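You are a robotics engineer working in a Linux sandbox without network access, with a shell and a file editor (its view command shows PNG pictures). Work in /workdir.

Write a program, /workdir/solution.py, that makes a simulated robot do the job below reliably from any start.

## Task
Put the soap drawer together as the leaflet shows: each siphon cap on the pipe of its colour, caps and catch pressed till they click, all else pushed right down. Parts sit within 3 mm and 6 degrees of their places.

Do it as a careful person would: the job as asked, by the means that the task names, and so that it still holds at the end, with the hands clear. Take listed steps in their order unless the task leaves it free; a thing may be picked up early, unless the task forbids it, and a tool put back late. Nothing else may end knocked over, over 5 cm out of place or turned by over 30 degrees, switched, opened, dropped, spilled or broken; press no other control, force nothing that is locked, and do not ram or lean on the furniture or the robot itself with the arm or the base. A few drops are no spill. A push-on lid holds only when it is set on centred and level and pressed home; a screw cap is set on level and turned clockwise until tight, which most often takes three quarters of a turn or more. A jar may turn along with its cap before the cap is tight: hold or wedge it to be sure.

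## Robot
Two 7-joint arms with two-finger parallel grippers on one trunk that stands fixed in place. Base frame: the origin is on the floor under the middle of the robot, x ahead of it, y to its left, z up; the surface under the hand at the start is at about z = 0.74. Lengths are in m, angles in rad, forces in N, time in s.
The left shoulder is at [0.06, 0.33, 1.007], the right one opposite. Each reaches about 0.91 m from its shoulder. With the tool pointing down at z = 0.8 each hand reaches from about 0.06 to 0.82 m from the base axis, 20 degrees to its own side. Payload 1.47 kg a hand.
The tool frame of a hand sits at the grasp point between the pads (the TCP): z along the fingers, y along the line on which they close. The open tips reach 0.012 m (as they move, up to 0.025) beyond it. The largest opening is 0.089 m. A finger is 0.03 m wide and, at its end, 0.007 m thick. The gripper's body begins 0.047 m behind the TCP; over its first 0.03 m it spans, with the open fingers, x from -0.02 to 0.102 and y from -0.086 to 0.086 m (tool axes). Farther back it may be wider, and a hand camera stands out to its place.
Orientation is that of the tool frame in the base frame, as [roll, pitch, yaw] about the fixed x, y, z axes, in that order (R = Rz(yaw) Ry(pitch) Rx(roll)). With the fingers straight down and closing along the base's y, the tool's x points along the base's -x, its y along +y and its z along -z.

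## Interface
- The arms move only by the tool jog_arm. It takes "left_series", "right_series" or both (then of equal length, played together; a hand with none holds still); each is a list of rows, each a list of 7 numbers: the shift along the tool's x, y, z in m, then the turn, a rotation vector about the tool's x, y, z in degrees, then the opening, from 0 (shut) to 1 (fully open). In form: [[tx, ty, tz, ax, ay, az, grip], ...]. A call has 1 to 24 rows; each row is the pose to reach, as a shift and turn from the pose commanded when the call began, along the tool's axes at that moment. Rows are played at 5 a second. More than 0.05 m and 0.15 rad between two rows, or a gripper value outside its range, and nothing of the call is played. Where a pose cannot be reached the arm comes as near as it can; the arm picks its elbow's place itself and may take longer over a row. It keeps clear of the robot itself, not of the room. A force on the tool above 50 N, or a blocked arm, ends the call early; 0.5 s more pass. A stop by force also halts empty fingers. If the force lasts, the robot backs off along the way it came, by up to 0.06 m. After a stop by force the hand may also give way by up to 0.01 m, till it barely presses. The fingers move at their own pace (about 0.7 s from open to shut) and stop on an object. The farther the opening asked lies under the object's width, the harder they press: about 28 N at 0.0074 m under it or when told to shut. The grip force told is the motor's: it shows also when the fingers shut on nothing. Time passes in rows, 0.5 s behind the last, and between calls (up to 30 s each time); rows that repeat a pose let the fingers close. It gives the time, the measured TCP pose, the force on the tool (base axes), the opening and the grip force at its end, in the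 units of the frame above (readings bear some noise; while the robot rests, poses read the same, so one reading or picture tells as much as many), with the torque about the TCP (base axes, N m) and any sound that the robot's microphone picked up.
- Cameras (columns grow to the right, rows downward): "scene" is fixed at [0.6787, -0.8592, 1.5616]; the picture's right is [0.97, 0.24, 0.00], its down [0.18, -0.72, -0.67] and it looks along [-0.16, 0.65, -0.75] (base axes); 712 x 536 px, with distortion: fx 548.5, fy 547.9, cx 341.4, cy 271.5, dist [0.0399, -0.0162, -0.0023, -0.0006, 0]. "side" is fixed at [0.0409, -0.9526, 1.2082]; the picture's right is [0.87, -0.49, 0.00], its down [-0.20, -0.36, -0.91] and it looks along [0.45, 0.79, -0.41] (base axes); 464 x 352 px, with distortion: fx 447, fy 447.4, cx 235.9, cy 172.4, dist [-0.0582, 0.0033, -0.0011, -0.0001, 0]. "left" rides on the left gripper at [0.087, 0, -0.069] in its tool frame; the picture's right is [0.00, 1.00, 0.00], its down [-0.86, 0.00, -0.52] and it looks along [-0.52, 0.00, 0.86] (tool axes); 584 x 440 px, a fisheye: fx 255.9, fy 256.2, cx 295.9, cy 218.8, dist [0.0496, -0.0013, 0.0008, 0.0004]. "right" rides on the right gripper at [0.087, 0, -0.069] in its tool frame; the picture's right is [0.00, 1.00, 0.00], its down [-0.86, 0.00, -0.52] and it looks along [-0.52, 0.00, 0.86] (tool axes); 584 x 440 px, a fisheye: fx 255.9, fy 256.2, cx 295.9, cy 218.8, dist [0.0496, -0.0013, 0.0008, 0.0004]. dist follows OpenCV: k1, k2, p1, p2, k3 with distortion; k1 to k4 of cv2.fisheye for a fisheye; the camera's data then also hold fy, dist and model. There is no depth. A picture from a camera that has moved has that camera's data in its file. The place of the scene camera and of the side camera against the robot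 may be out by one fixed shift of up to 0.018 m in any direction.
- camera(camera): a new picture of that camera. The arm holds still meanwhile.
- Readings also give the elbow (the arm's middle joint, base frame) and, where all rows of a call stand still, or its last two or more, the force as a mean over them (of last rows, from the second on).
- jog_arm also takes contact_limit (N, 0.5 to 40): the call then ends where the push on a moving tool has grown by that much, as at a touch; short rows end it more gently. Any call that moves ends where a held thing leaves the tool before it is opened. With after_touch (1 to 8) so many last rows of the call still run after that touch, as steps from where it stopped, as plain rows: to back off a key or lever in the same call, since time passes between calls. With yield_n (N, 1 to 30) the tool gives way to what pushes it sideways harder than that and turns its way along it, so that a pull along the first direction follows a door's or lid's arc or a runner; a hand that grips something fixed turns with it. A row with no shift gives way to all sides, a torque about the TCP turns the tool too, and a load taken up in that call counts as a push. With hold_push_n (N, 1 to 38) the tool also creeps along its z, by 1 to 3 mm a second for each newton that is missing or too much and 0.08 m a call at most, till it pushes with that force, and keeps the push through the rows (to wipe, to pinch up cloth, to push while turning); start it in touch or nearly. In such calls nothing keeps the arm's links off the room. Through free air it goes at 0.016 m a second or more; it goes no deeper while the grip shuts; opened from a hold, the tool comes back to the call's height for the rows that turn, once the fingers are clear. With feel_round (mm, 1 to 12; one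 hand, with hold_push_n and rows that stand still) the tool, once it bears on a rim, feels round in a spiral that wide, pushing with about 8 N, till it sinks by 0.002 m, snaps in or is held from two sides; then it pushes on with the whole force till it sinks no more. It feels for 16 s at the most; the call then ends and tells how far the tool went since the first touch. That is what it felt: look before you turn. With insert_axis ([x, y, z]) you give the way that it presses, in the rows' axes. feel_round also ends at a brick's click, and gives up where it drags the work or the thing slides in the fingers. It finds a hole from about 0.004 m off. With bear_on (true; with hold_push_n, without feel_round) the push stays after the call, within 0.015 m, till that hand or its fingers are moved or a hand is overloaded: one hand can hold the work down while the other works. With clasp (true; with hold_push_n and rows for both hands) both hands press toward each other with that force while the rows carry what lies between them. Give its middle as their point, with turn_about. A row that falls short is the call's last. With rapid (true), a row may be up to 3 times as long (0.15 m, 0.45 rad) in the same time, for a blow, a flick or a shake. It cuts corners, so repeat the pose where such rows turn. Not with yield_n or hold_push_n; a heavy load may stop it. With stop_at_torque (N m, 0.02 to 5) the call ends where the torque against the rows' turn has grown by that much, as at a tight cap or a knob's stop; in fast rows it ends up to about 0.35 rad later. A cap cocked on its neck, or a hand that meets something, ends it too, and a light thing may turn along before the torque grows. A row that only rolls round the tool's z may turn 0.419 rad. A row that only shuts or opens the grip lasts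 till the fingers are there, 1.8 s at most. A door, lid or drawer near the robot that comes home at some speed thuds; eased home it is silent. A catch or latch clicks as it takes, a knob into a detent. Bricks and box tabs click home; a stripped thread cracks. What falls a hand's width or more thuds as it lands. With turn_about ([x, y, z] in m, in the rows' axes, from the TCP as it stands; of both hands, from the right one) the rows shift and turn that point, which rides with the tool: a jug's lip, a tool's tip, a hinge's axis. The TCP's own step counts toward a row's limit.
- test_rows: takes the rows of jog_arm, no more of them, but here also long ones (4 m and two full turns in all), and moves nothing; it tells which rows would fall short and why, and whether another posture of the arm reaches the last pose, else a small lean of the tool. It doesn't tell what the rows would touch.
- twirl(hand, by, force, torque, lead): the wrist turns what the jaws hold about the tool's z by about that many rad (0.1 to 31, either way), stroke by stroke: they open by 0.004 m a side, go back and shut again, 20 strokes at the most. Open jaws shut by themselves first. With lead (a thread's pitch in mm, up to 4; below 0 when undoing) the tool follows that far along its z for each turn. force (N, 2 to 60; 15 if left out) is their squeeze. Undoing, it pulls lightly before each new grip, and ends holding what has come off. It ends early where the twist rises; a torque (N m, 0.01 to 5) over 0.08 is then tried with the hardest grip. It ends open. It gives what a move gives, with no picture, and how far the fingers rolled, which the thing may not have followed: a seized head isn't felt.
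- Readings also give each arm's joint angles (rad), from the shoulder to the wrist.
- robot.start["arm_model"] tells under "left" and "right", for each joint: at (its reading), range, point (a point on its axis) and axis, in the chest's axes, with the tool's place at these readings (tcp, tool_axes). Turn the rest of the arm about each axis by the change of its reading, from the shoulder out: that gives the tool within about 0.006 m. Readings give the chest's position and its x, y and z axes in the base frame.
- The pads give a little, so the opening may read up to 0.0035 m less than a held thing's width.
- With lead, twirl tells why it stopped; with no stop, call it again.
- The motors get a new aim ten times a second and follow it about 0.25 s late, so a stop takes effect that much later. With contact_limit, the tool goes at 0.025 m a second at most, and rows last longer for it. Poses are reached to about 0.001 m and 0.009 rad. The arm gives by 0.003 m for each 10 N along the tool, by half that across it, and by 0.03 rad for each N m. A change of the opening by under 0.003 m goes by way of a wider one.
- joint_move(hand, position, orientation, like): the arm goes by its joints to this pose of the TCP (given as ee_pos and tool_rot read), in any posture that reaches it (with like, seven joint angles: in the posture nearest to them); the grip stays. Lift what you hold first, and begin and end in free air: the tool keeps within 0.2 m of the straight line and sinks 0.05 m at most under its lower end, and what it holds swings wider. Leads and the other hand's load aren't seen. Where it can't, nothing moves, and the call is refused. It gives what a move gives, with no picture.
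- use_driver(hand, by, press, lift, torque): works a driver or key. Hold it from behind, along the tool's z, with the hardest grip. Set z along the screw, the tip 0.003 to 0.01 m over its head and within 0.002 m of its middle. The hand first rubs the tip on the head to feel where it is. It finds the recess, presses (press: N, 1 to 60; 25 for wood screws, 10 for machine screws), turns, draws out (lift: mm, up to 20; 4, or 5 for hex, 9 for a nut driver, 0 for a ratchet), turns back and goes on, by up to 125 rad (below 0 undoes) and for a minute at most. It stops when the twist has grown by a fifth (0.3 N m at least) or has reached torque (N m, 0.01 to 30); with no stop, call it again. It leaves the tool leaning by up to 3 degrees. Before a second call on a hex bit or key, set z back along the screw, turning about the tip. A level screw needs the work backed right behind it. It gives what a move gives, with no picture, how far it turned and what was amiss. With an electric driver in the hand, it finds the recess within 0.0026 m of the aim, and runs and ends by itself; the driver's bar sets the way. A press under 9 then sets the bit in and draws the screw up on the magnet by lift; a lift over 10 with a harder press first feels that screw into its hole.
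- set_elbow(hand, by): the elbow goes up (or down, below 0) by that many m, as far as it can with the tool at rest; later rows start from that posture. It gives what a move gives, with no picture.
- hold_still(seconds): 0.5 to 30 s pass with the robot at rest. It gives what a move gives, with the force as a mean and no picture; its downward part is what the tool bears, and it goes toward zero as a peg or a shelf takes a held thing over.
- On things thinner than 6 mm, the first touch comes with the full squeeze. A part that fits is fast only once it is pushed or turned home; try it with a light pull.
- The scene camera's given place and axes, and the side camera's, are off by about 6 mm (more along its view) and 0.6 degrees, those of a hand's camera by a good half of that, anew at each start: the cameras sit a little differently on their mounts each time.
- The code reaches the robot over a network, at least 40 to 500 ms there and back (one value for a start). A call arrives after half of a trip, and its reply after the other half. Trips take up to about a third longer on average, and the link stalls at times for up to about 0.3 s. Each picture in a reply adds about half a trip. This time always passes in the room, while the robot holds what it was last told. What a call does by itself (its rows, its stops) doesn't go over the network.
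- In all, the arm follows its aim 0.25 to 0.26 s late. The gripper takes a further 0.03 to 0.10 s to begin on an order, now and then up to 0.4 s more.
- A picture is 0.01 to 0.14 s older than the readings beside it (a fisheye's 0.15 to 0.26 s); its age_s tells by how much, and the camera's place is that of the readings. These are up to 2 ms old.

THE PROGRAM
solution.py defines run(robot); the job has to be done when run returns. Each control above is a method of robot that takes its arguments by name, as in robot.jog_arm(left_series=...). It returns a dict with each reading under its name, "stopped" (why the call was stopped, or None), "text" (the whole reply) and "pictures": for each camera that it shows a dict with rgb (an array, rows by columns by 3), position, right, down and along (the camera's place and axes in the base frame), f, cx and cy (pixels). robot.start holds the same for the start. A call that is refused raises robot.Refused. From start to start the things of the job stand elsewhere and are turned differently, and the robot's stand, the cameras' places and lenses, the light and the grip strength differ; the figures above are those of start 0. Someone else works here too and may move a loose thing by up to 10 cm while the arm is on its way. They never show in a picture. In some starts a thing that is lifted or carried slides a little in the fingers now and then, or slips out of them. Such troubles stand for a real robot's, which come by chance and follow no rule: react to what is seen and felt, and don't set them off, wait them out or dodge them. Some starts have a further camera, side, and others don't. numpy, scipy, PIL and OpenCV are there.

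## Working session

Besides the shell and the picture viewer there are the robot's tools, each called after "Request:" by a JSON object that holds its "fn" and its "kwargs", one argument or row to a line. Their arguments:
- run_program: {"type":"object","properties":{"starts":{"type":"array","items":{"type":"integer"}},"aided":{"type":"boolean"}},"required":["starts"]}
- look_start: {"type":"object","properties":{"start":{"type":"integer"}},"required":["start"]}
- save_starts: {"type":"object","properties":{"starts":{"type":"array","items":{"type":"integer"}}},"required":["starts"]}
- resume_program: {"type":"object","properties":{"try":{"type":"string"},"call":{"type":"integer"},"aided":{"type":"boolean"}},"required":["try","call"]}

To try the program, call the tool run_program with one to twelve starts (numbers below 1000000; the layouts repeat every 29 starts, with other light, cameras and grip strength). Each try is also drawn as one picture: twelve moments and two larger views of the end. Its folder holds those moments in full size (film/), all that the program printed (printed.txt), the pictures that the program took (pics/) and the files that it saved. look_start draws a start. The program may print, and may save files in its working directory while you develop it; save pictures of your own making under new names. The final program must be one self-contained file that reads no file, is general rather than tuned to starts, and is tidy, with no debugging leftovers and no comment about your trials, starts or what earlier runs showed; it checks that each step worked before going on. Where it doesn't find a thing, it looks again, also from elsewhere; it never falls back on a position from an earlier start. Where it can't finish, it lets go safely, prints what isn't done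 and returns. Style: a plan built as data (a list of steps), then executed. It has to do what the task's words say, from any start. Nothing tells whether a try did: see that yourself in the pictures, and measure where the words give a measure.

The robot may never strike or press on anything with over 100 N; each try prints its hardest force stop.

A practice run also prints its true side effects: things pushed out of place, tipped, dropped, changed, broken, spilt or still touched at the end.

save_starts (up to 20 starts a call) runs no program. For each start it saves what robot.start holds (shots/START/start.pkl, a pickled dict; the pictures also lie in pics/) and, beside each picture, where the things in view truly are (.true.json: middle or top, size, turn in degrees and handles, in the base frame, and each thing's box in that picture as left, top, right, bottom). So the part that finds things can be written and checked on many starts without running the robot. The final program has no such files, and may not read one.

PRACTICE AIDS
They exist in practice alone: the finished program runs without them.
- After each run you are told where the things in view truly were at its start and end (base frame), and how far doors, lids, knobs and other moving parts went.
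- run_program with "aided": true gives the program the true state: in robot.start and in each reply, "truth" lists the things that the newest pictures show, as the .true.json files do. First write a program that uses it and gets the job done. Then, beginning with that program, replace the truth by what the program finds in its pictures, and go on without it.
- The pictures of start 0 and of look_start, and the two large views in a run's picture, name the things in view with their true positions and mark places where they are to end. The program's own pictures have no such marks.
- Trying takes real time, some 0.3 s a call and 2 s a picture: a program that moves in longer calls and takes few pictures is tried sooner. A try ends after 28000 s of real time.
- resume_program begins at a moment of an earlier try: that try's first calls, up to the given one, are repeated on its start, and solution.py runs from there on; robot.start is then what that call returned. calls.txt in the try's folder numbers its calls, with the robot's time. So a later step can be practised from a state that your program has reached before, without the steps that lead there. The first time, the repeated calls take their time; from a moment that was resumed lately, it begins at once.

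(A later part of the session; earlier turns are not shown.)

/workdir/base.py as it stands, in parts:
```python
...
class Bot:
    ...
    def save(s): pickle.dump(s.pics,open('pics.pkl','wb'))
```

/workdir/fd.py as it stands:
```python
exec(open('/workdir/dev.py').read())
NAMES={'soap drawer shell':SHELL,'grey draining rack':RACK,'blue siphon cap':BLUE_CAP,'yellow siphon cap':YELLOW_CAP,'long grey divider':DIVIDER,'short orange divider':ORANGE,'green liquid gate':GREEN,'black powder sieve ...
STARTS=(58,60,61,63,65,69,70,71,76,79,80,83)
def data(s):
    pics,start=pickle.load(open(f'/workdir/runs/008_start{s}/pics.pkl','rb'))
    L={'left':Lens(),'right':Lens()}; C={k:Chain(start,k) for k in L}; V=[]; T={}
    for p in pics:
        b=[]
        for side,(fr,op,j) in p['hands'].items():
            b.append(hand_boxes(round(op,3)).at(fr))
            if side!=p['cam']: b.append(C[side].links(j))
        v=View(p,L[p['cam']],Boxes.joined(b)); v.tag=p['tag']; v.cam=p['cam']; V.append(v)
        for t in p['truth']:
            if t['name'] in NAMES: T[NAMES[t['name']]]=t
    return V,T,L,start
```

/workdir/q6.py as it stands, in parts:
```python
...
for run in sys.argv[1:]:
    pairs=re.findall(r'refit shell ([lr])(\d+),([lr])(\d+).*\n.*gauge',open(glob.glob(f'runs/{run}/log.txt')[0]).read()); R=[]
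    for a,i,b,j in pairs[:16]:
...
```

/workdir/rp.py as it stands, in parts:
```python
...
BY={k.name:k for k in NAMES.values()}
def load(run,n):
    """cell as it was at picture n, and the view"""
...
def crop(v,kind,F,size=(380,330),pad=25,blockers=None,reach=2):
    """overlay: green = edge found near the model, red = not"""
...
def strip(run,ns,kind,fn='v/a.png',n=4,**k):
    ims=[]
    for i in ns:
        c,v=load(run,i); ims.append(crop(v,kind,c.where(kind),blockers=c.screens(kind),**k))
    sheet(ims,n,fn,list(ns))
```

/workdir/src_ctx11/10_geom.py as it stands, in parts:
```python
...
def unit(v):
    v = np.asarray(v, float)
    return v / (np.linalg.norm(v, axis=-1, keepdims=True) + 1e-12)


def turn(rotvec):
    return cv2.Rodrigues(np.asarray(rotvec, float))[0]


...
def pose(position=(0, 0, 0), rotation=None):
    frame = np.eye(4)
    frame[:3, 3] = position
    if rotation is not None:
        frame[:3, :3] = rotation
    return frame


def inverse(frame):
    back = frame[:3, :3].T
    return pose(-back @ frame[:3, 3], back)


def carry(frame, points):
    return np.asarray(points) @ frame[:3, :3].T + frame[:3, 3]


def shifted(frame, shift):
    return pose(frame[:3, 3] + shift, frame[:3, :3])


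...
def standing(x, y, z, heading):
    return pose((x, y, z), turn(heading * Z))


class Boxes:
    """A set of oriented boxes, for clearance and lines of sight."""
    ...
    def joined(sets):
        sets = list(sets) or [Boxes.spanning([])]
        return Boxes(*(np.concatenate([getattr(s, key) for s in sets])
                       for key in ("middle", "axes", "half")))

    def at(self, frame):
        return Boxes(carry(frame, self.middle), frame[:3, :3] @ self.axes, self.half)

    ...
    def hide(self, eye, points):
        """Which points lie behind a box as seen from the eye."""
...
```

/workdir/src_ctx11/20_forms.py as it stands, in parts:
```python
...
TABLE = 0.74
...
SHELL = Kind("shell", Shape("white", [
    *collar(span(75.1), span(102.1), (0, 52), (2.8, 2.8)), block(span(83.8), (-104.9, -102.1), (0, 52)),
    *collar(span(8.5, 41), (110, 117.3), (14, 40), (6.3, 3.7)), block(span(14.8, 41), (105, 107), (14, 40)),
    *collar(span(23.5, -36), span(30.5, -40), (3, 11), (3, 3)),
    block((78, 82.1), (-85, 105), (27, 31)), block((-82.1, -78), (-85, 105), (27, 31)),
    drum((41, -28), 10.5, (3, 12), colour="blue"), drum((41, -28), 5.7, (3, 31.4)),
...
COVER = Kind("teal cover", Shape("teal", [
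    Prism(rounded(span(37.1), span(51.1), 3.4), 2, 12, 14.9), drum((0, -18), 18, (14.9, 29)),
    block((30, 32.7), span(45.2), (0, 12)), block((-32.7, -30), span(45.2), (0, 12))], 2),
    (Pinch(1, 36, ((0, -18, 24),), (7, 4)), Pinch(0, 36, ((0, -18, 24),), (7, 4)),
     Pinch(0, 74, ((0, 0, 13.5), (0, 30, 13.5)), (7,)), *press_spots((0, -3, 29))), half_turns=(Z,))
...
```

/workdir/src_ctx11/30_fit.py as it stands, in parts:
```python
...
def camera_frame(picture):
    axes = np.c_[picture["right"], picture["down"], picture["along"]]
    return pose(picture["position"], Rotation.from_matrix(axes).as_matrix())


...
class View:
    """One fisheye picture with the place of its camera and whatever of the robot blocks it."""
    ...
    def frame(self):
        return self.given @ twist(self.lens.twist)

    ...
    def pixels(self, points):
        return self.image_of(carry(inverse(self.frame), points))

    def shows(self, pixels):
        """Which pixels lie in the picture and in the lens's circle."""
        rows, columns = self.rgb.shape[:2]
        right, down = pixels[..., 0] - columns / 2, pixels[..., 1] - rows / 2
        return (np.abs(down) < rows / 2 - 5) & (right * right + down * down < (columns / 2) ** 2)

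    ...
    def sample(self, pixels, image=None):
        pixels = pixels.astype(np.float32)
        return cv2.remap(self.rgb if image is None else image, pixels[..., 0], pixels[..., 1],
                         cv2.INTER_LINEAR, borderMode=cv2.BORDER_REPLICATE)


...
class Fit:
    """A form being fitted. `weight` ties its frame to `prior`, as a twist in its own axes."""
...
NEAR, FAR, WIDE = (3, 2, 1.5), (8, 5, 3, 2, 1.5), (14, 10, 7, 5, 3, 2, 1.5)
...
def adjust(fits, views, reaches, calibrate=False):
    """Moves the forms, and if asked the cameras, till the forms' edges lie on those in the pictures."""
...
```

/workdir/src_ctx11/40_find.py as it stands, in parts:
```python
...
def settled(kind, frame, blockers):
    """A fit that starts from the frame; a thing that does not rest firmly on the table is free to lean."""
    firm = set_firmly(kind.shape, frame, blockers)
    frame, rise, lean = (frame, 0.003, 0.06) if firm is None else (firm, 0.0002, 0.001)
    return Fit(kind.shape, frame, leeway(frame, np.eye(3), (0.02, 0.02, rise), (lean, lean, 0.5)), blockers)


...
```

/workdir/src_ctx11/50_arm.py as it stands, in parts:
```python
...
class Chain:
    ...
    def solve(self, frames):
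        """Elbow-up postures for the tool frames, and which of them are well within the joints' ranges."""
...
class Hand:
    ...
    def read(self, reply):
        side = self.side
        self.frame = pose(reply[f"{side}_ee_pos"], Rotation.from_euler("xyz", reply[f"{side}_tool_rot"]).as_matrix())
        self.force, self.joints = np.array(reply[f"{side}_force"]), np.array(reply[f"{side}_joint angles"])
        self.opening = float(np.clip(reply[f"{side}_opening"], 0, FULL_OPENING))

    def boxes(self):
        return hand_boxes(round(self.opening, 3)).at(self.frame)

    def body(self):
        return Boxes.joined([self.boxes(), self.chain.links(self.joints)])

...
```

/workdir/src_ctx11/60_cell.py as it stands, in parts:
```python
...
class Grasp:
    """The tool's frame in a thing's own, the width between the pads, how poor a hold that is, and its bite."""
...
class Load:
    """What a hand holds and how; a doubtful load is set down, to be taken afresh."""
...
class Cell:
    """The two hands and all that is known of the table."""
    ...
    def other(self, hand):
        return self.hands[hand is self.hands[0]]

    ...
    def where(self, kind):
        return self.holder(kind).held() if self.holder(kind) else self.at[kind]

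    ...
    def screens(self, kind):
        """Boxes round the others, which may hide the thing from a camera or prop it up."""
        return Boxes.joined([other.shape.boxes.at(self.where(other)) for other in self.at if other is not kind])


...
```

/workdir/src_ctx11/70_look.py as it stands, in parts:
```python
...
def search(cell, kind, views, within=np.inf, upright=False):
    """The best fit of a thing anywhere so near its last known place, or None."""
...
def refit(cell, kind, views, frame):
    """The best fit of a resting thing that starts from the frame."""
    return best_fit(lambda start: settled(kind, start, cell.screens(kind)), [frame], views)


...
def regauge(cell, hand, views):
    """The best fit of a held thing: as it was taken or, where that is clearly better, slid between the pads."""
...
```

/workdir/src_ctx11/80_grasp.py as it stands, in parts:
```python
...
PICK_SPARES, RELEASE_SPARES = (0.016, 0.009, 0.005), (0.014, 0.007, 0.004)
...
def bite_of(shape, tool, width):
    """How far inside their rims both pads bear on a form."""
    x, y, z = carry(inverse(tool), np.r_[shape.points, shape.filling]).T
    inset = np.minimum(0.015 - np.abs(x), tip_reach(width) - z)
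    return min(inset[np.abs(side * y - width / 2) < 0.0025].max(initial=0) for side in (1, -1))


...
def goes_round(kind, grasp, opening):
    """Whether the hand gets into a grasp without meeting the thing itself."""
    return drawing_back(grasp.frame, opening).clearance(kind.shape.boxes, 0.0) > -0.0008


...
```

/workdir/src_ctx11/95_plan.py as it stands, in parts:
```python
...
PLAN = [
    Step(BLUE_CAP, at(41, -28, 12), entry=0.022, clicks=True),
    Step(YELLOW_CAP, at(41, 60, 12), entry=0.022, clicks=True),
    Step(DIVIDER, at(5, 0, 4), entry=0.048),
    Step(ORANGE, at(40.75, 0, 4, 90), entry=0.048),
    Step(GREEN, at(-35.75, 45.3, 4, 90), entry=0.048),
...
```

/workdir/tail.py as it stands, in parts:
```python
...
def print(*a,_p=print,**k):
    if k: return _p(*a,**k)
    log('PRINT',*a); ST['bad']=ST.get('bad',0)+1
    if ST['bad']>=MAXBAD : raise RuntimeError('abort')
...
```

View /workdir/v/a.png

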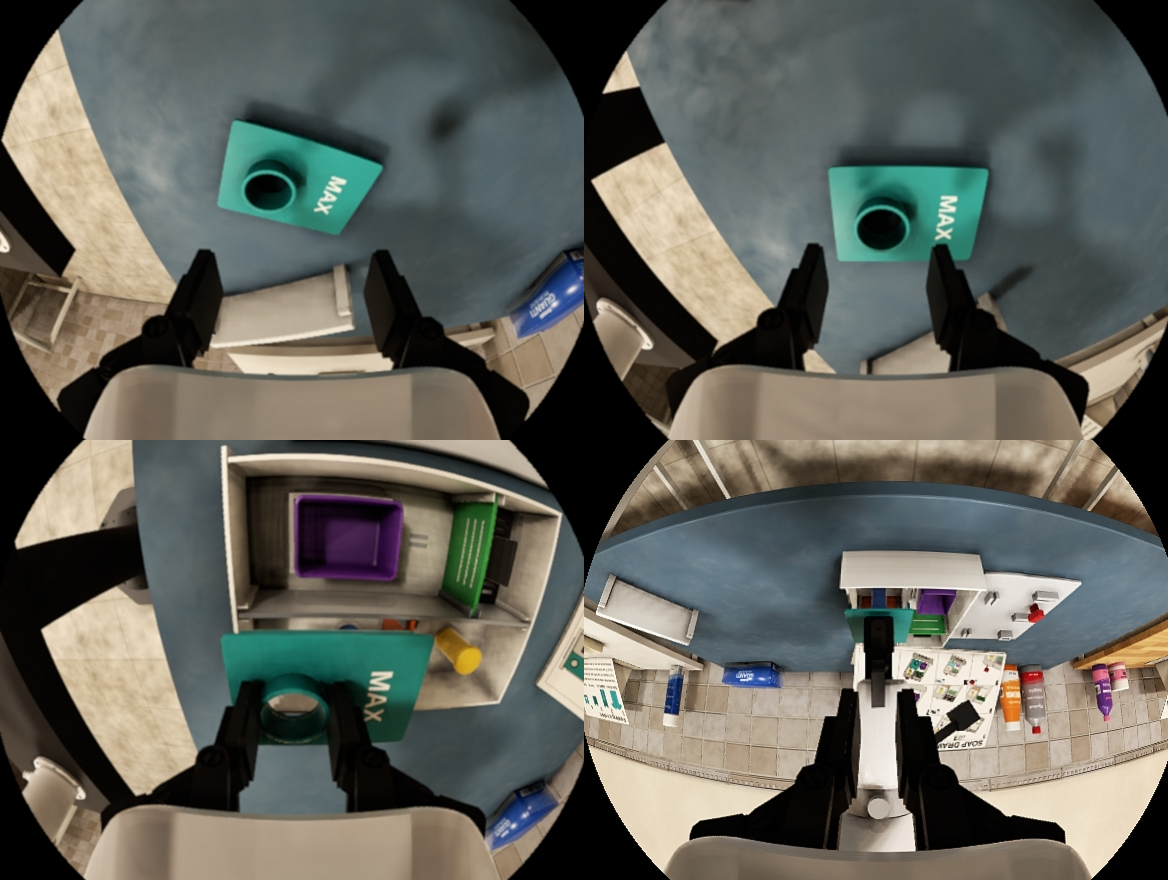

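```bash
cd /workdir && cat > q33.py <<'EOF'
exec(open('/workdir/rp.py').read())
d='runs/027_start305/pics/'
class R: start=pickle.load(open('shots/15/start.pkl','rb'))
c=Cell(R); L,Rr=c.hands
def view(n,op,other=None):
    j=json.load(open(d+n+'.json')); j['rgb']=cv2.imread(d+n+'.png')[...,::-1]; h=c.hands['right' in n]
    h.frame=camera_frame(j)@inverse(h.camera); h.opening=op; h.joints=h.chain.solve(h.frame)[0][0]
    return View(j,h.lens,Boxes.joined([h.boxes()]+([other.body()] if other else [])))
S=standing(0.605,0.006,TABLE,np.radians(-90))@pose((0,-0.008,0))
cal=[view(n,0.012) for n in '038_right 042_right 046_right 052_right 059_left 063_left 067_left 072_left'.split()]
f=settled(SHELL,shifted(S,(0.002,0,0)),Boxes.joined([])); adjust([f],cal,WIDE,calibrate=True); print('cal',f.score)
c.at[SHELL]=S
for st in PLAN[:7]: c.at[st.kind]=S@st.place
c.at[COVER]=standing(0.569,-0.268,TABLE,np.radians(-108))
vs=[view('448_right',0.05),view('451_right',0.05),view('454_right',0.052)]
f=refit(c,COVER,vs,c.at[COVER]); print('table',f.score); c.at[COVER]=f.frame
own=view('466_right',0.034); oth=view('470_left',0.012,Rr)
Rr.load=Load(COVER,Grasp(inverse(shifted(S@PLAN[7].place,0.024*Z))@Rr.frame,0.036))
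fit=regauge(c,Rr,[own,oth]); print('gauge',fit.score,np.round(1000*(inverse(fit.frame)@Rr.frame)[:3,3],1))
about=pose(COVER.shape.middle*Z)
for name,half in (('as held',np.eye(4)),('half turn',about@pose(rotation=turn(np.pi*Z))@inverse(about))):
    r=Fit(fit.shape,fit.frame@half,1e12*np.eye(6),fit.blockers); adjust([r],fit.views,NEAR[-1:]); g=Grasp(inverse(r.frame)@Rr.frame,0.036)
    print(name,'%.3f'%r.score,'bite %.4f'%bite_of(COVER.shape,g.frame,0.036),[goes_round(COVER,g,0.036+s) for s in RELEASE_SPARES])
EOF
python q33.py; grep -h -B3 FLIP runs/01[4-9]_*/log.txt runs/02[0-5]_*/log.txt | grep -A1 -E "gauge" | grep -B1 FLIP | cut -c1-170 | head -60
```

```text
cal 0.5735759857861674
table 0.6521668509238201
gauge 0.5262590272996968 [ -0.2 -19.1  40.9]
as held 0.522 bite 0.0122 [True, True, True]
half turn 0.540 bite 0.0000 [np.False_, np.False_, np.False_]
 526   883    gauge l97,r98 0.40 [0.28, 0.28, 0.4, 0.28, 0.19, 0.31] 0.4 [-0.7 -0.7  0.4] r[-0.8 -0.3 -0.8] err [-0. -1. -1.]
 526   883    FLIP white front panel 0.40 -> 0.56
--
 349   641    gauge l69,r70 0.63 [0.38, 0.63, 0.63, 0.65] 0.65 [ 0.2 -0.2  2.1] r[-0.5  0.   0.5] err [ 1. -1.  3.]
 349   641    FLIP green gate 0.63 -> 0.40
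```

```bash
cd /workdir && python - <<'EOF'
import glob,json,os
for f in sorted(glob.glob('runs/027_start312/pics/*.json')):
    j=json.load(open(f)); n=os.path.basename(f)[:-5]
    if 400<int(n[:3])<560: print(n,j['position'],[round(x,2) for x in j['along']])
EOF
grep -n camera runs/027_start312/calls.txt | awk '$1>0' | sed -n 62,90p | tr '\n' ';'
```

```text
403_right [0.5686, -0.1733, 0.9095] [-0.47, 0.02, -0.88]
406_left [0.6002, 0.1061, 0.9419] [-0.37, -0.89, -0.27]
418_right [0.5117, -0.1677, 0.9323] [-0.29, -0.0, -0.96]
423_right [0.482, -0.0322, 0.8645] [0.0, -0.87, -0.5]
427_right [0.7374, -0.2173, 0.91] [-0.19, -0.48, -0.86]
430_right [0.6136, -0.2403, 0.8881] [0.66, -0.28, -0.7]
434_right [0.725, -0.3493, 0.8943] [-0.08, 0.51, -0.86]
447_right [0.4701, -0.2529, 0.94] [0.27, 0.66, -0.7]
451_left [0.5286, 0.0761, 0.9567] [0.0, 0.52, -0.85]
454_right [0.7115, -0.3511, 0.9086] [-0.0, 0.52, -0.86]
458_right [0.7126, -0.1722, 0.8904] [0.0, -0.72, -0.7]
461_right [0.4833, -0.2555, 0.9888] [0.66, -0.27, -0.7]
464_right [0.75, -0.3329, 0.8927] [-0.51, -0.05, -0.86]
474_right [0.578, 0.0031, 0.9421] [-0.28, -0.66, -0.7]
479_left [0.5265, 0.0824, 0.9534] [-0.01, 0.51, -0.86]
482_right [0.7095, -0.2713, 0.9117] [-0.36, -0.37, -0.86]
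485_right [0.7026, -0.4219, 0.8861] [-0.27, 0.66, -0.7]
488_right [0.7439, -0.2937, 0.8923] [-0.51, -0.06, -0.86]
498_right [0.4734, -0.1979, 0.9126] [0.51, -0.02, -0.86]
502_left [0.5595, 0.0462, 0.9143] [-0.01, -0.96, -0.28]
518_right [0.5331, -0.1737, 0.9622] [0.26, -0.11, -0.96]
524_right [0.6127, -0.0572, 0.898] [-0.33, -0.8, -0.5]
527_left [0.7457, 0.2046, 0.8847] [-0.33, -0.8, -0.5]
532_left [0.6608, 0.0385, 0.9756] [-0.04, -0.0, -1.0]
535_left [0.735, 0.0836, 0.8985] [-0.41, -0.31, -0.86]
546_left [0.5633, -0.0951, 0.914] [0.03, 0.52, -0.85]
551_right [0.3523, -0.1114, 0.9142] [0.89, 0.37, -0.28]
333:333 553.2 s camera;336:336 559.3 s camera;346:346 572.9 s camera;349:349 576.6 s camera;360:360 607.2 s camera;363:363 609.8 s camera;375:375 627.1 s camera;380:380 635.0 s camera;383:383 638.3 s camera;386:386 642.1 s camera;390:390 654.4 s camera;403:403 671.6 s camera;406:406 677.1 s camera;409:409 679.9 s camera;413:413 688.5 s camera;416:416 693.8 s camera;419:419 702.5 s camera;428:428 717.1 s camera;433:433 724.9 s camera;436:436 728.4 s camera;439:439 733.6 s camera;442:442 739.5 s camera;451:451 753.6 s camera;455:455 760.2 s camera;471:471 779.1 s camera;476:476 786.6 s camera;479:479 791.0 s camera;484:484 798.4 s camera;487:487 804.9 s camera;
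```

```bash
cd /workdir && python - <<'EOF'
from PIL import Image
d='runs/027_start312/pics/'
ims=[Image.open(d+n+'.png').crop((92,60,492,360)) for n in ('427_right','430_right','434_right','454_right','458_right','464_right','482_right','485_right','488_right')]
W=Image.new('RGB',(1200,900))
for k,i in enumerate(ims): W.paste(i,(400*(k%3),300*(k//3)))
W.save('v/a.png')
EOF
sed -n 380,452p runs/027_start312/calls.txt | tr '\n' ';'
```

```text
380 635.0 s camera;381 635.9 s test_rows;382 638.2 s jog_arm;383 638.3 s camera;384 638.9 s test_rows;385 642.0 s jog_arm;386 642.1 s camera;387 644.4 s test_rows;388 649.4 s jog_arm;389 654.3 s jog_arm;390 654.4 s camera;391 655.9 s jog_arm;392 656.6 s jog_arm;393 657.4 s jog_arm;394 659.6 s jog_arm;395 660.4 s jog_arm;396 661.1 s jog_arm;397 662.5 s jog_arm;398 663.8 s jog_arm;399 666.2 s jog_arm;400 667.3 s jog_arm;401 669.6 s test_rows;402 671.6 s jog_arm;403 671.6 s camera;404 673.1 s test_rows;405 677.1 s jog_arm;406 677.1 s camera;407 677.9 s test_rows;408 679.8 s jog_arm;409 679.9 s camera;410 680.5 s test_rows;411 684.5 s jog_arm;412 688.5 s jog_arm;413 688.5 s camera;414 691.2 s test_rows;415 693.8 s jog_arm;416 693.8 s camera;417 697.3 s test_rows;418 702.4 s jog_arm;419 702.5 s camera;420 703.8 s jog_arm;421 705.9 s jog_arm;422 708.3 s jog_arm;423 709.5 s jog_arm;424 711.5 s test_rows;425 714.6 s jog_arm;426 714.7 s test_rows;427 717.0 s jog_arm;428 717.1 s camera;429 718.2 s test_rows;430 721.5 s jog_arm;431 721.6 s test_rows;432 724.8 s jog_arm;433 724.9 s camera;434 725.6 s test_rows;435 728.3 s jog_arm;436 728.4 s camera;437 729.0 s test_rows;438 733.6 s jog_arm;439 733.6 s camera;440 735.9 s test_rows;441 739.4 s jog_arm;442 739.5 s camera;443 740.9 s jog_arm;444 741.6 s jog_arm;445 743.8 s jog_arm;446 745.0 s jog_arm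;447 746.7 s jog_arm;448 746.8 s test_rows;449 750.2 s jog_arm;450 753.5 s jog_arm;451 753.6 s camera;452 754.0 s test_rows;
```

View /workdir/v/a.png

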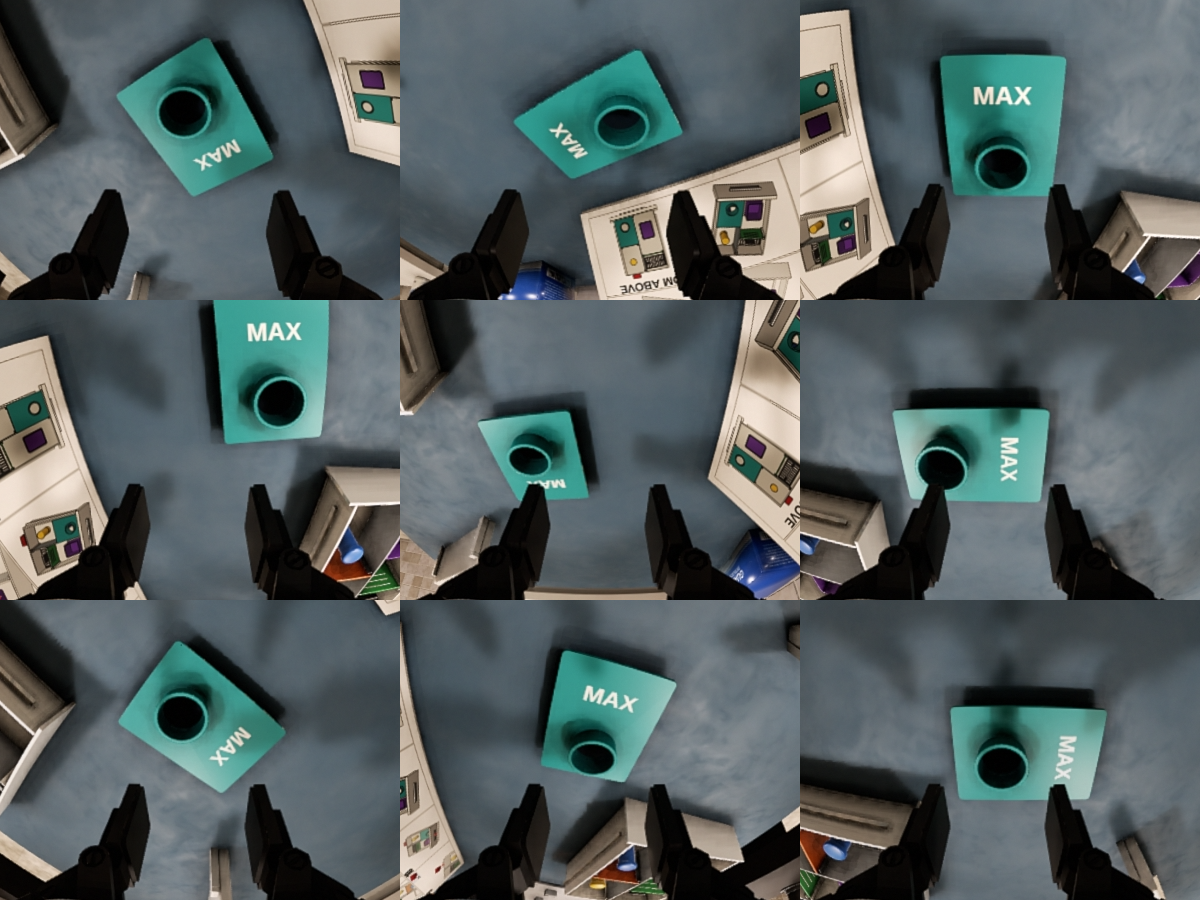

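```bash
cd /workdir && cat > q34.py <<'EOF'
"""margins of the half-turn test in recorded runs"""
exec(open('/workdir/rp.py').read())
import re
def margins(kind,fit):
    about=pose(kind.shape.middle*Z); out=[]
    for half in [np.eye(4)]+[about@pose(rotation=turn(np.pi*a))@inverse(about) for a in kind.half_turns]:
        r=Fit(fit.shape,fit.frame@half,1e12*np.eye(6),fit.blockers); adjust([r],fit.views,NEAR[-1:]); out.append(r.score)
    return out
runs=[d.split('/')[1] for d in sorted(glob.glob('runs/02[45]_*'))][int(sys.argv[1])::2]
want=sys.argv[2:] 
for run in runs:
    L=open(f'runs/{run}/log.txt').read().split('\n'); ctx=None; seen=set()
    for l in L:
        m=re.match(r'\s*\d+\s+\d+\s+(locate|seize|insert|inspect|hand_over) ?([a-z ]*)',l)
        if m: ctx=m.group(1)
        m=re.search(r'refit ([a-z ]+) ([lr]\d+,[lr]\d+) ',l); g=re.search(r'gauge ((?:[lr]\d+,?){2,3}) ',l)
        if not(g or m and ctx in('locate','inspect')): continue
        tags=(g.group(1) if g else m.group(2))
        if tags in seen: continue
        ns=[int(x[1:]) for x in tags.split(',')]; c,_=load(run,max(ns))
        if g:
            hs=[h for h in c.hands if h.load]
            if len(hs)!=1 or ctx=='seize': continue
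            kind=hs[0].load.kind
        else: kind=BY[m.group(1)]
        if not kind.half_turns or want and not any(w in kind.name for w in want): continue
        seen.add(tags); views=[load(run,n)[1] for n in ns]
        for v in views: v.lens=c.hands[v.tag[0]=='r'].lens
        fit=regauge(c,hs[0],views) if g else refit(c,kind,views,c.at[kind])
        s=margins(kind,fit); print(kind.name.replace(' ','_'),'held' if g else ctx,run,tags,'%.3f'%(s[0]-max(s[1:])),np.round(s,2),flush=True)
EOF
(timeout 570 python q34.py 0 > o1.txt 2>&1 & timeout 570 python q34.py 1 > o2.txt 2>&1; wait); cat o1.txt o2.txt > margins0.txt; cat > q35.py <<'EOF'
import sys,collections,numpy as np
D=collections.defaultdict(list)
for l in open(sys.argv[1]):
    p=l.split()
    try: D[p[0],p[1]].append((float(p[4]),l.strip()))
    except Exception: print(l.strip())
for k,v in sorted(D.items()):
    v.sort(); print(k,len(v),'median %.3f'%np.median([x for x,_ in v]),'lowest',[x for x,_ in v[:6]])
for k,v in sorted(D.items()):
    for x,l in v:
        if x<0.01: print(l)
EOF
python q35.py margins0.txt
```

```text
('green_gate', 'held') 28 median 0.057 lowest [-0.011, 0.005, 0.012, 0.028, 0.042, 0.043]
('green_gate', 'inspect') 27 median 0.000 lowest [-0.01, -0.006, -0.005, -0.003, -0.003, -0.002]
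('green_gate', 'locate') 27 median 0.089 lowest [0.0, 0.028, 0.07, 0.071, 0.072, 0.075]
('long_grey_divider', 'held') 45 median 0.044 lowest [-0.01, 0.008, 0.01, 0.01, 0.01, 0.01]
('long_grey_divider', 'inspect') 25 median 0.080 lowest [0.056, 0.062, 0.064, 0.069, 0.069, 0.07]
('long_grey_divider', 'locate') 44 median 0.089 lowest [0.0, 0.007, 0.009, 0.013, 0.02, 0.022]
('orange_divider', 'held') 24 median 0.053 lowest [0.011, 0.019, 0.02, 0.02, 0.032, 0.04]
('orange_divider', 'inspect') 24 median 0.005 lowest [-0.027, -0.015, -0.013, -0.011, -0.009, -0.008]
('orange_divider', 'locate') 40 median 0.090 lowest [-0.037, 0.0, -0.0, -0.0, -0.0, 0.002]
('teal_cover', 'held') 25 median 0.025 lowest [-0.014, -0.001, 0.001, 0.004, 0.005, 0.007]
('teal_cover', 'inspect') 25 median 0.073 lowest [0.041, 0.045, 0.05, 0.055, 0.056, 0.059]
('teal_cover', 'locate') 27 median 0.061 lowest [0.0, 0.027, 0.034, 0.036, 0.04, 0.04]
('white_front_panel', 'held') 24 median 0.064 lowest [0.03, 0.044, 0.046, 0.048, 0.051, 0.053]
('white_front_panel', 'locate') 25 median 0.073 lowest [0.022, 0.03, 0.037, 0.038, 0.047, 0.047]
green_gate held 024_start250 l53,r54 -0.011 [0.61 0.63]
green_gate held 025_start253 l64,r65 0.005 [0.65 0.65]
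green_gate inspect 025_start266 l56,l57 -0.010 [0.58 0.6 ]
green_gate inspect 024_start239 r82,r83 -0.006 [0.63 0.64]
green_gate inspect 025_start268 r55,r56 -0.005 [0.55 0.56]
green_gate inspect 024_start251 r55,r56 -0.003 [0.58 0.58]
green_gate inspect 025_start253 r66,r67 -0.003 [0.63 0.63]
green_gate inspect 024_start259 l55,l56 -0.002 [0.57 0.57]
green_gate inspect 025_start282 r55,r56 -0.002 [0.61 0.61]
green_gate inspect 025_start286 r64,r65 -0.002 [0.67 0.67]
green_gate inspect 024_start253 r66,r67 -0.001 [0.6 0.6]
green_gate inspect 024_start259 l60,l61 -0.001 [0.55 0.55]
green_gate inspect 024_start234 r64,r65 -0.000 [0.63 0.63]
green_gate inspect 024_start250 l50,l51 0.000 [0.8 0.8]
green_gate inspect 024_start254 r60,r61 0.000 [0.6 0.6]
green_gate inspect 025_start234 r64,r65 0.000 [0.64 0.64]
green_gate inspect 025_start278 r59,r60 0.000 [0.64 0.64]
green_gate inspect 024_start237 l55,l56 0.002 [0.66 0.66]
green_gate inspect 025_start261 r55,r56 0.002 [0.66 0.66]
green_gate inspect 025_start279 l53,l54 0.002 [0.64 0.64]
green_gate inspect 024_start244 r71,r72 0.003 [0.58 0.57]
green_gate inspect 024_start256 l51,l52 0.003 [0.62 0.62]
green_gate inspect 025_start239 r75,r76 0.003 [0.72 0.72]
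green_gate inspect 025_start239 r80,r81 0.004 [0.66 0.66]
green_gate inspect 024_start235 l59,l60 0.005 [0.82 0.81]
green_gate inspect 024_start250 l55,l56 0.006 [0.54 0.54]
green_gate inspect 024_start252 l55,l56 0.008 [0.69 0.68]
green_gate inspect 025_start273 r59,r60 0.009 [0.56 0.55]
green_gate locate 024_start253 l55,l56 0.000 [0. 0.]
long_grey_divider held 024_start250 l34,r35 -0.010 [0.53 0.54 0.42 0.48]
long_grey_divider held 025_start234 r48,l49 0.008 [0.41 0.4  0.33 0.36]
long_grey_divider locate 025_start253 l36,l37 0.000 [0. 0. 0. 0.]
long_grey_divider locate 024_start239 l31,l32 0.007 [0.5  0.5  0.41 0.41]
long_grey_divider locate 025_start239 l32,l33 0.009 [0.43 0.42 0.32 0.34]
orange_divider inspect 025_start278 l52,l53 -0.027 [0.68 0.71]
orange_divider inspect 024_start250 r43,r44 -0.015 [0.7  0.72]
orange_divider inspect 025_start234 l57,l58 -0.013 [0.69 0.71]
orange_divider inspect 025_start282 l48,l49 -0.011 [0.64 0.65]
orange_divider inspect 025_start286 r57,r58 -0.009 [0.76 0.77]
orange_divider inspect 024_start253 l48,l49 -0.008 [0.72 0.73]
orange_divider inspect 025_start253 l59,l60 -0.008 [0.76 0.77]
orange_divider inspect 025_start273 r52,r53 -0.004 [0.53 0.53]
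orange_divider inspect 025_start279 r46,r47 -0.001 [0.59 0.59]
orange_divider inspect 025_start239 r51,r52 -0.000 [0. 0.]
orange_divider inspect 025_start266 r49,r50 -0.000 [0.57 0.57]
orange_divider inspect 024_start234 l57,l58 0.003 [0.71 0.71]
orange_divider inspect 025_start264 r53,r54 0.006 [0.71 0.7 ]
orange_divider locate 024_start239 r50,l51 -0.037 [0.74 0.78]
orange_divider locate 024_start239 r48,r49 0.000 [0. 0.]
orange_divider locate 024_start239 r49,r50 -0.000 [0. 0.]
orange_divider locate 025_start239 r53,r54 -0.000 [0. 0.]
orange_divider locate 025_start239 r54,r55 -0.000 [0. 0.]
orange_divider locate 024_start239 r68,r69 0.002 [0.34 0.34]
teal_cover held 024_start250 r74,l75 -0.014 [0.53 0.54]
teal_cover held 025_start264 r82,l83 -0.001 [0.57 0.57]
teal_cover held 024_start251 r74,l75 0.001 [0.52 0.52]
teal_cover held 025_start266 r75,l76 0.004 [0.53 0.53]
teal_cover held 025_start268 r76,l77 0.005 [0.49 0.48]
teal_cover held 025_start239 r99,l100 0.007 [0.49 0.48]
teal_cover locate 024_start235 r87,r88 0.000 [0.02 0.02]
```

```bash
cd /workdir && grep long_grey margins0.txt | grep -v inspect | awk '{r=$3; sub(/.*start/,"",r); printf "L%02d %s %s %s %s %s %s %s %s\n", r%29,$3,$2,$4,$5,$6,$7,$8,$9}' | sort -s -k1,2; grep -c FLIP runs/02[345]_*/log.txt | grep -v ":0"; grep -h FLIP runs/02[345]_*/log.txt | cut -c1-80
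```

```text
L00 025_start261 locate r31,r32 0.106 [0.68 0.56 0.56 0.57]
L00 025_start261 held l34,r35,r37 0.069 [0.53 0.46 0.4 0.41]
L00 025_start261 held r39,l40 0.076 [0.48 0.4 0.36 0.4
L02 024_start234 locate l31,l32 0.075 [0.66 0.58 0.56 0.58]
L02 024_start234 locate l35,l36 0.056 [0.64 0.57 0.57 0.58]
L02 024_start234 locate l38,l39 0.115 [0.69 0.57 0.57 0.58]
L02 024_start234 locate l40,l41 0.092 [0.7 0.6 0.59 0.6
L02 024_start234 held l43,r44,r46 0.077 [0.54 0.46 0.45 0.46]
L02 024_start234 held r48,l49 0.032 [0.41 0.37 0.34 0.33]
L02 025_start234 locate l31,l32 0.064 [0.57 0.5 0.49 0.51]
L02 025_start234 locate l35,l36 0.084 [0.58 0.49 0.49 0.49]
L02 025_start234 locate l38,l39 0.123 [0.73 0.6 0.6 0.6
L02 025_start234 locate l40,l41 0.075 [0.7 0.61 0.61 0.63]
L02 025_start234 held l43,r44,r46 0.034 [0.46 0.43 0.41 0.42]
L02 025_start234 held r48,l49 0.008 [0.41 0.4 0.33 0.36]
L03 024_start235 locate l31,l32 0.058 [0.53 0.47 0.47 0.47]
L03 024_start235 locate l35,l36 0.098 [0.57 0.47 0.47 0.48]
L03 024_start235 held l38,r39,r41 0.060 [0.62 0.56 0.48 0.52]
L03 024_start235 held r43,l44 0.060 [0.5 0.41 0.4 0.44]
L03 025_start264 locate l31,l32 0.112 [0.58 0.47 0.46 0.47]
L03 025_start264 locate l35,l36 0.102 [0.62 0.49 0.5 0.52]
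L03 025_start264 locate l36,l37 0.038 [0.49 0.43 0.43 0.45]
L03 025_start264 held l39,r40,r42 0.071 [0.52 0.45 0.4 0.42]
L03 025_start264 held r44,l45 0.079 [0.48 0.38 0.36 0.4
L05 024_start237 locate l31,l32 0.096 [0.71 0.58 0.59 0.61]
L05 024_start237 held l34,r35,r37 0.010 [0.54 0.53 0.42 0.44]
L05 024_start237 held r39,l40 0.079 [0.51 0.41 0.39 0.43]
L05 025_start266 locate l31,l32 0.084 [0.69 0.59 0.58 0.6
L05 025_start266 held l34,r35,r37 0.011 [0.56 0.55 0.43 0.45]
L05 025_start266 held r39,l40 0.029 [0.33 0.28 0.27 0.3
L07 024_start239 locate l31,l32 0.007 [0.5 0.5 0.41 0.41]
L07 024_start239 held l34,r35,r37 0.020 [0.48 0.46 0.38 0.39]
L07 024_start239 held r39,l40 0.041 [0.45 0.37 0.37 0.41]
L07 025_start239 locate l31,l32 0.020 [0.6 0.58 0.48 0.48]
L07 025_start239 locate l32,l33 0.009 [0.43 0.42 0.32 0.34]
L07 025_start239 held l35,r36,r38 0.041 [0.59 0.55 0.47 0.49]
L07 025_start239 held r40,l41 0.067 [0.56 0.5 0.44 0.48]
L07 025_start239 held r42,l43 0.074 [0.49 0.41 0.39 0.41]
L07 025_start268 locate l31,l32 0.013 [0.6 0.59 0.45 0.47]
L07 025_start268 held l34,r35,r37 0.054 [0.57 0.51 0.43 0.45]
L07 025_start268 held r39,l40 0.055 [0.41 0.36 0.32 0.34]
L12 024_start244 locate l47,l48 0.093 [0.71 0.59 0.59 0.61]
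L12 024_start244 held l50,r51,r53 0.021 [0.54 0.52 0.43 0.44]
L12 024_start244 held r55,l56 0.031 [0.36 0.31 0.3 0.33]
L12 025_start273 locate l31,l32 0.134 [0.77 0.61 0.62 0.64]
L12 025_start273 locate l35,l36 0.110 [0.7 0.55 0.57 0.59]
L12 025_start273 held l38,r39,r41 0.010 [0.56 0.55 0.45 0.46]
L12 025_start273 held r43,l44 0.029 [0.5 0.43 0.42 0.47]
L17 025_start278 locate l31,l32 0.113 [0.65 0.53 0.51 0.53]
L17 025_start278 locate l35,l36 0.095 [0.62 0.52 0.51 0.53]
L17 025_start278 held l38,r39,r41 0.044 [0.55 0.51 0.45 0.47]
L17 025_start278 held r43,l44 0.038 [0.5 0.46 0.44 0.4
L18 024_start250 locate l31,l32 0.022 [0.48 0.46 0.37 0.4
L18 024_start250 held l34,r35 -0.010 [0.53 0.54 0.42 0.48]
L18 025_start279 locate l31,l32 0.022 [0.49 0.47 0.39 0.42]
L18 025_start279 held l34,r35 0.010 [0.5 0.49 0.34 0.42]
L19 024_start251 locate l31,l32 0.117 [0.71 0.59 0.58 0.59]
L19 024_start251 held l34,r35,r37 0.113 [0.55 0.44 0.4 0.43]
L19 024_start251 held r39,l40 0.046 [0.59 0.54 0.44 0.45]
L20 024_start252 locate l31,l32 0.090 [0.78 0.69 0.69 0.69]
L20 024_start252 held r34,l35,l37 0.115 [0.62 0.5 0.45 0.48]
L20 024_start252 held l39,r40 0.010 [0.53 0.52 0.42 0.49]
L21 024_start253 locate l31,l32 0.124 [0.76 0.62 0.62 0.64]
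L21 024_start253 held l34,r35,r37 0.094 [0.58 0.49 0.44 0.46]
L21 024_start253 held r39,l40 0.036 [0.51 0.48 0.39 0.38]
L21 025_start253 locate l31,l32 0.119 [0.76 0.62 0.63 0.64]
L21 025_start253 locate l36,l37 0.000 [0. 0. 0. 0.]
L21 025_start253 locate l37,l38 0.119 [0.53 0.39 0.39 0.41]
L21 025_start253 locate l40,l41 0.115 [0.81 0.67 0.67 0.7
L21 025_start253 locate l42,l43 0.088 [0.69 0.58 0.59 0.61]
L21 025_start253 held l45,r46,r48 0.109 [0.51 0.41 0.35 0.37]
L21 025_start253 held r50,l51 0.041 [0.53 0.49 0.4 0.41]
L21 025_start282 locate l31,l32 0.084 [0.71 0.62 0.62 0.63]
L21 025_start282 held l34,r35,r37 0.102 [0.6 0.5 0.46 0.46]
L21 025_start282 held r39,l40 0.027 [0.47 0.45 0.38 0.37]
L22 024_start254 locate l31,l32 0.089 [0.51 0.42 0.35 0.38]
L22 024_start254 locate l36,l37 0.026 [0.57 0.55 0.5 0.49]
L22 024_start254 held r39,l40 0.100 [0.56 0.46 0.39 0.46]
L24 024_start256 locate l31,l32 0.082 [0.44 0.36 0.3 0.33]
L24 024_start256 held l34,r35 0.017 [0.49 0.48 0.41 0.46]
L25 025_start286 locate l31,l32 0.106 [0.62 0.5 0.5 0.52]
L25 025_start286 locate l35,l36 0.090 [0.61 0.51 0.51 0.52]
L25 025_start286 locate l38,l39 0.051 [0.65 0.58 0.58 0.6
L25 025_start286 locate l40,l41 0.071 [0.65 0.58 0.56 0.58]
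L25 025_start286 held l43,r44,r46 0.080 [0.55 0.47 0.44 0.46]
L25 025_start286 held r48,l49 0.036 [0.48 0.44 0.37 0.34]
L27 024_start259 locate l31,l32 0.116 [0.74 0.61 0.61 0.62]
L27 024_start259 held l34,r35,r37 0.118 [0.59 0.47 0.45 0.44]
L27 024_start259 held r39,l40 0.085 [0.52 0.43 0.4 0.43]
runs/023_start203/log.txt:2
runs/023_start209/log.txt:3
runs/023_start219/log.txt:6
runs/024_start237/log.txt:1
runs/024_start239/log.txt:1
runs/024_start251/log.txt:1
 840  1652    FLIP white front panel 0.23 -> 0.30
 843  1656    FLIP white front panel 0.21 -> 0.21
 269   502    FLIP orange divider 0.68 -> 0.76
 349   641    FLIP green gate 0.63 -> 0.40
 361   667    FLIP green gate 0.51 -> 0.50
 260   509    FLIP long grey divider 0.12 -> 0.15
 343   843    FLIP long grey divider 0.13 -> 0.15
 441  1236    FLIP long grey divider 0.29 -> 0.28
 449  1296    FLIP long grey divider 0.15 -> 0.17
 555  1692    FLIP long grey divider 0.27 -> 0.29
 716  2008    FLIP green gate 0.31 -> 0.34
 365   762    FLIP teal cover 0.71 -> 0.79
 245   491    FLIP orange divider 0.75 -> 0.78
 244   444    FLIP green gate 0.60 -> 0.66
```

```bash
cd /workdir && cat > q36.py <<'EOF'
exec(open('/workdir/rp.py').read())
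dark=np.array([(x,-18+y,29) for x,y in ((0,0),(7,0),(-7,0),(0,7),(0,-7))])/1000
plain=np.array([(x,y,14.9) for x in (-27,27) for y in (-40,0,40)])/1000
def ratio(v,F,bl):
    eye=v.frame[:3,3]; front=unit(carry(inverse(F),eye)-COVER.shape.middle)@Z
    P=carry(F,np.r_[dark,plain]); px=v.pixels(P); sh=v.shows(px)&~Boxes.joined([v.blockers,bl]).hide(eye,P); d=np.arange(len(P))<5
    if abs(front)<0.3 or not sh[d].any() or not sh[~d].any(): return np.nan
    l=v.sample(px[None])[0].mean(1); return np.median(l[sh&d])/(l[sh&~d].mean()+0.01)
for l in open('margins0.txt'):
    p=l.split()
    if p[0]!='teal_cover': continue
    ns=[int(x[1:]) for x in p[3].split(',')]; c,_=load(p[2],max(ns)); views=[load(p[2],n)[1] for n in ns]
    F=c.where(COVER) if p[1]=='held' else refit(c,COVER,views,c.at[COVER]).frame
    print(p[1],p[2][-3:],p[4],np.round([ratio(v,F,c.screens(COVER)) for v in views],2),np.round([ratio(v,F@standing(0,0,0,np.pi),c.screens(COVER)) for v in views],2))
EOF
python q36.py | sort | column -c 200
```

```text
bash: column: command not found
```

```bash
cd /workdir && python q36.py | sort > o1.txt; paste - - < o1.txt
```

```text
held 234 0.025 [0.22  nan] [1.65 0.05]	held 234 0.063 [0.24 0.41] [1.48 1.07]
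held 235 0.021 [0.07 0.02] [1.38 1.29]	held 237 0.029 [0.21 0.05] [1.25 0.45]
held 239 0.007 [0.14 0.03] [1.09 1.08]	held 239 0.023 [0.12 0.03] [1.41 0.93]
held 244 0.040 [0.15 0.05] [1.38 1.38]	held 250 -0.014 [0.11  nan] [1.04  nan]
held 251 0.001 [0.45 0.21] [1.17 2.05]	held 252 0.018 [0.32 0.07] [0.59 0.4 ]
held 253 0.016 [0.55 0.47] [2.01 0.5 ]	held 253 0.039 [0.79 0.05] [1.85 1.19]
held 253 0.044 [0.53  nan] [1.42 0.02]	held 254 0.073 [0.19 0.31] [0.68 1.11]
held 256 0.033 [0.15  nan] [1.94 0.04]	held 259 0.015 [0.41 0.06] [1.36 0.78]
held 261 0.054 [0.25 0.02] [1.15 0.63]	held 264 -0.001 [0.09 0.26] [1.35 0.93]
held 266 0.004 [0.34 0.03] [0.69 0.48]	held 268 0.005 [0.08 0.03] [0.91 0.92]
held 273 0.028 [0.28 0.05] [1.34 1.35]	held 278 0.042 [0.04 0.55] [0.81 1.71]
held 279 0.014 [0.12  nan] [1.31  nan]	held 282 0.035 [0.54 0.31] [1.75 0.26]
held 286 0.033 [0.11 0.16] [1.38 0.1 ]	inspect 234 0.090 [0.58 0.38] [1.1  0.92]
inspect 234 0.094 [0.5  0.39] [1.03 0.6 ]	inspect 235 0.070 [0.12 0.4 ] [0.73 0.89]
inspect 237 0.041 [0.3  0.11] [0.76 0.92]	inspect 239 0.056 [0.4  0.33] [0.67 1.  ]
inspect 239 0.065 [0.37 0.36] [0.97 0.89]	inspect 244 0.089 [0.27 0.26] [0.92 1.12]
inspect 250 0.081 [0.51 0.51] [1.05 0.96]	inspect 251 0.111 [0.51 0.19] [0.89 1.09]
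inspect 252 0.093 [0.14 0.32] [0.85 0.98]	inspect 253 0.045 [0.35 0.56] [0.92 1.33]
inspect 253 0.103 [0.77 0.37] [0.9  0.72]	inspect 253 0.145 [0.58 0.93] [0.88 1.95]
inspect 254 0.073 [0.61 0.19] [1.02 1.46]	inspect 256 0.059 [0.68 0.12] [1.01 1.1 ]
inspect 259 0.071 [0.69 0.15] [0.93 0.74]	inspect 261 0.081 [0.42 0.37] [0.97 0.85]
inspect 264 0.050 [0.15 0.09] [0.92 1.13]	inspect 266 0.082 [0.63 0.43] [0.94 0.93]
inspect 268 0.071 [0.46 0.13] [0.98 0.88]	inspect 273 0.077 [0.34 0.36] [0.95 1.03]
inspect 278 0.072 [0.22 0.31] [1.07 1.21]	inspect 279 0.125 [0.43 0.12] [1.08 1.03]
inspect 282 0.055 [0.78 0.37] [1.58 0.85]	inspect 286 0.064 [0.37 0.14] [1.64 1.26]
locate 234 0.027 [0.01 0.02] [0.65 1.19]	locate 234 0.034 [0.01 0.02] [0.94 0.65]
locate 235 0.000 [1.12 0.43] [1.19 0.22]	locate 235 0.036 [0.06 0.29] [1.02 0.52]
locate 235 0.079 [0.09 0.01] [1.01 1.33]	locate 237 0.067 [0.01 0.11] [1.24 0.95]
locate 239 0.066 [0.01 0.01] [1.19 1.13]	locate 239 0.091 [0.15 0.01] [0.97 1.5 ]
locate 244 0.061 [0.03 0.01] [1.11 1.07]	locate 250 0.083 [0.02 0.01] [1.09 1.15]
locate 251 0.065 [0.01 0.14] [1.08 0.9 ]	locate 252 0.071 [0.01 0.19] [1.52 0.9 ]
locate 253 0.040 [0.03 0.01] [0.85 1.41]	locate 253 0.046 [0.04 0.01] [1.03 1.41]
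locate 253 0.100 [0.78 0.19] [1.33 1.14]	locate 254 0.067 [0.01 0.07] [1.34 0.89]
locate 256 0.049 [0.01 0.01] [0.97 1.41]	locate 259 0.045 [0.01 0.16] [1.   0.86]
locate 261 0.050 [0.02 0.03] [0.9 1. ]	locate 264 0.060 [0.08 0.02] [1.03 1.21]
locate 266 0.076 [0.01 0.04] [1.32 0.98]	locate 268 0.060 [0.02 0.01] [1.06 1.  ]
locate 273 0.070 [0.15 0.01] [1.   1.17]	locate 278 0.083 [0.19 0.02] [1.31 1.23]
locate 279 0.079 [0.02 0.02] [1.11 1.12]	locate 282 0.056 [0.04 0.02] [0.98 1.16]
locate 286 0.040 [0.01 0.05] [0.85 0.92]	
```

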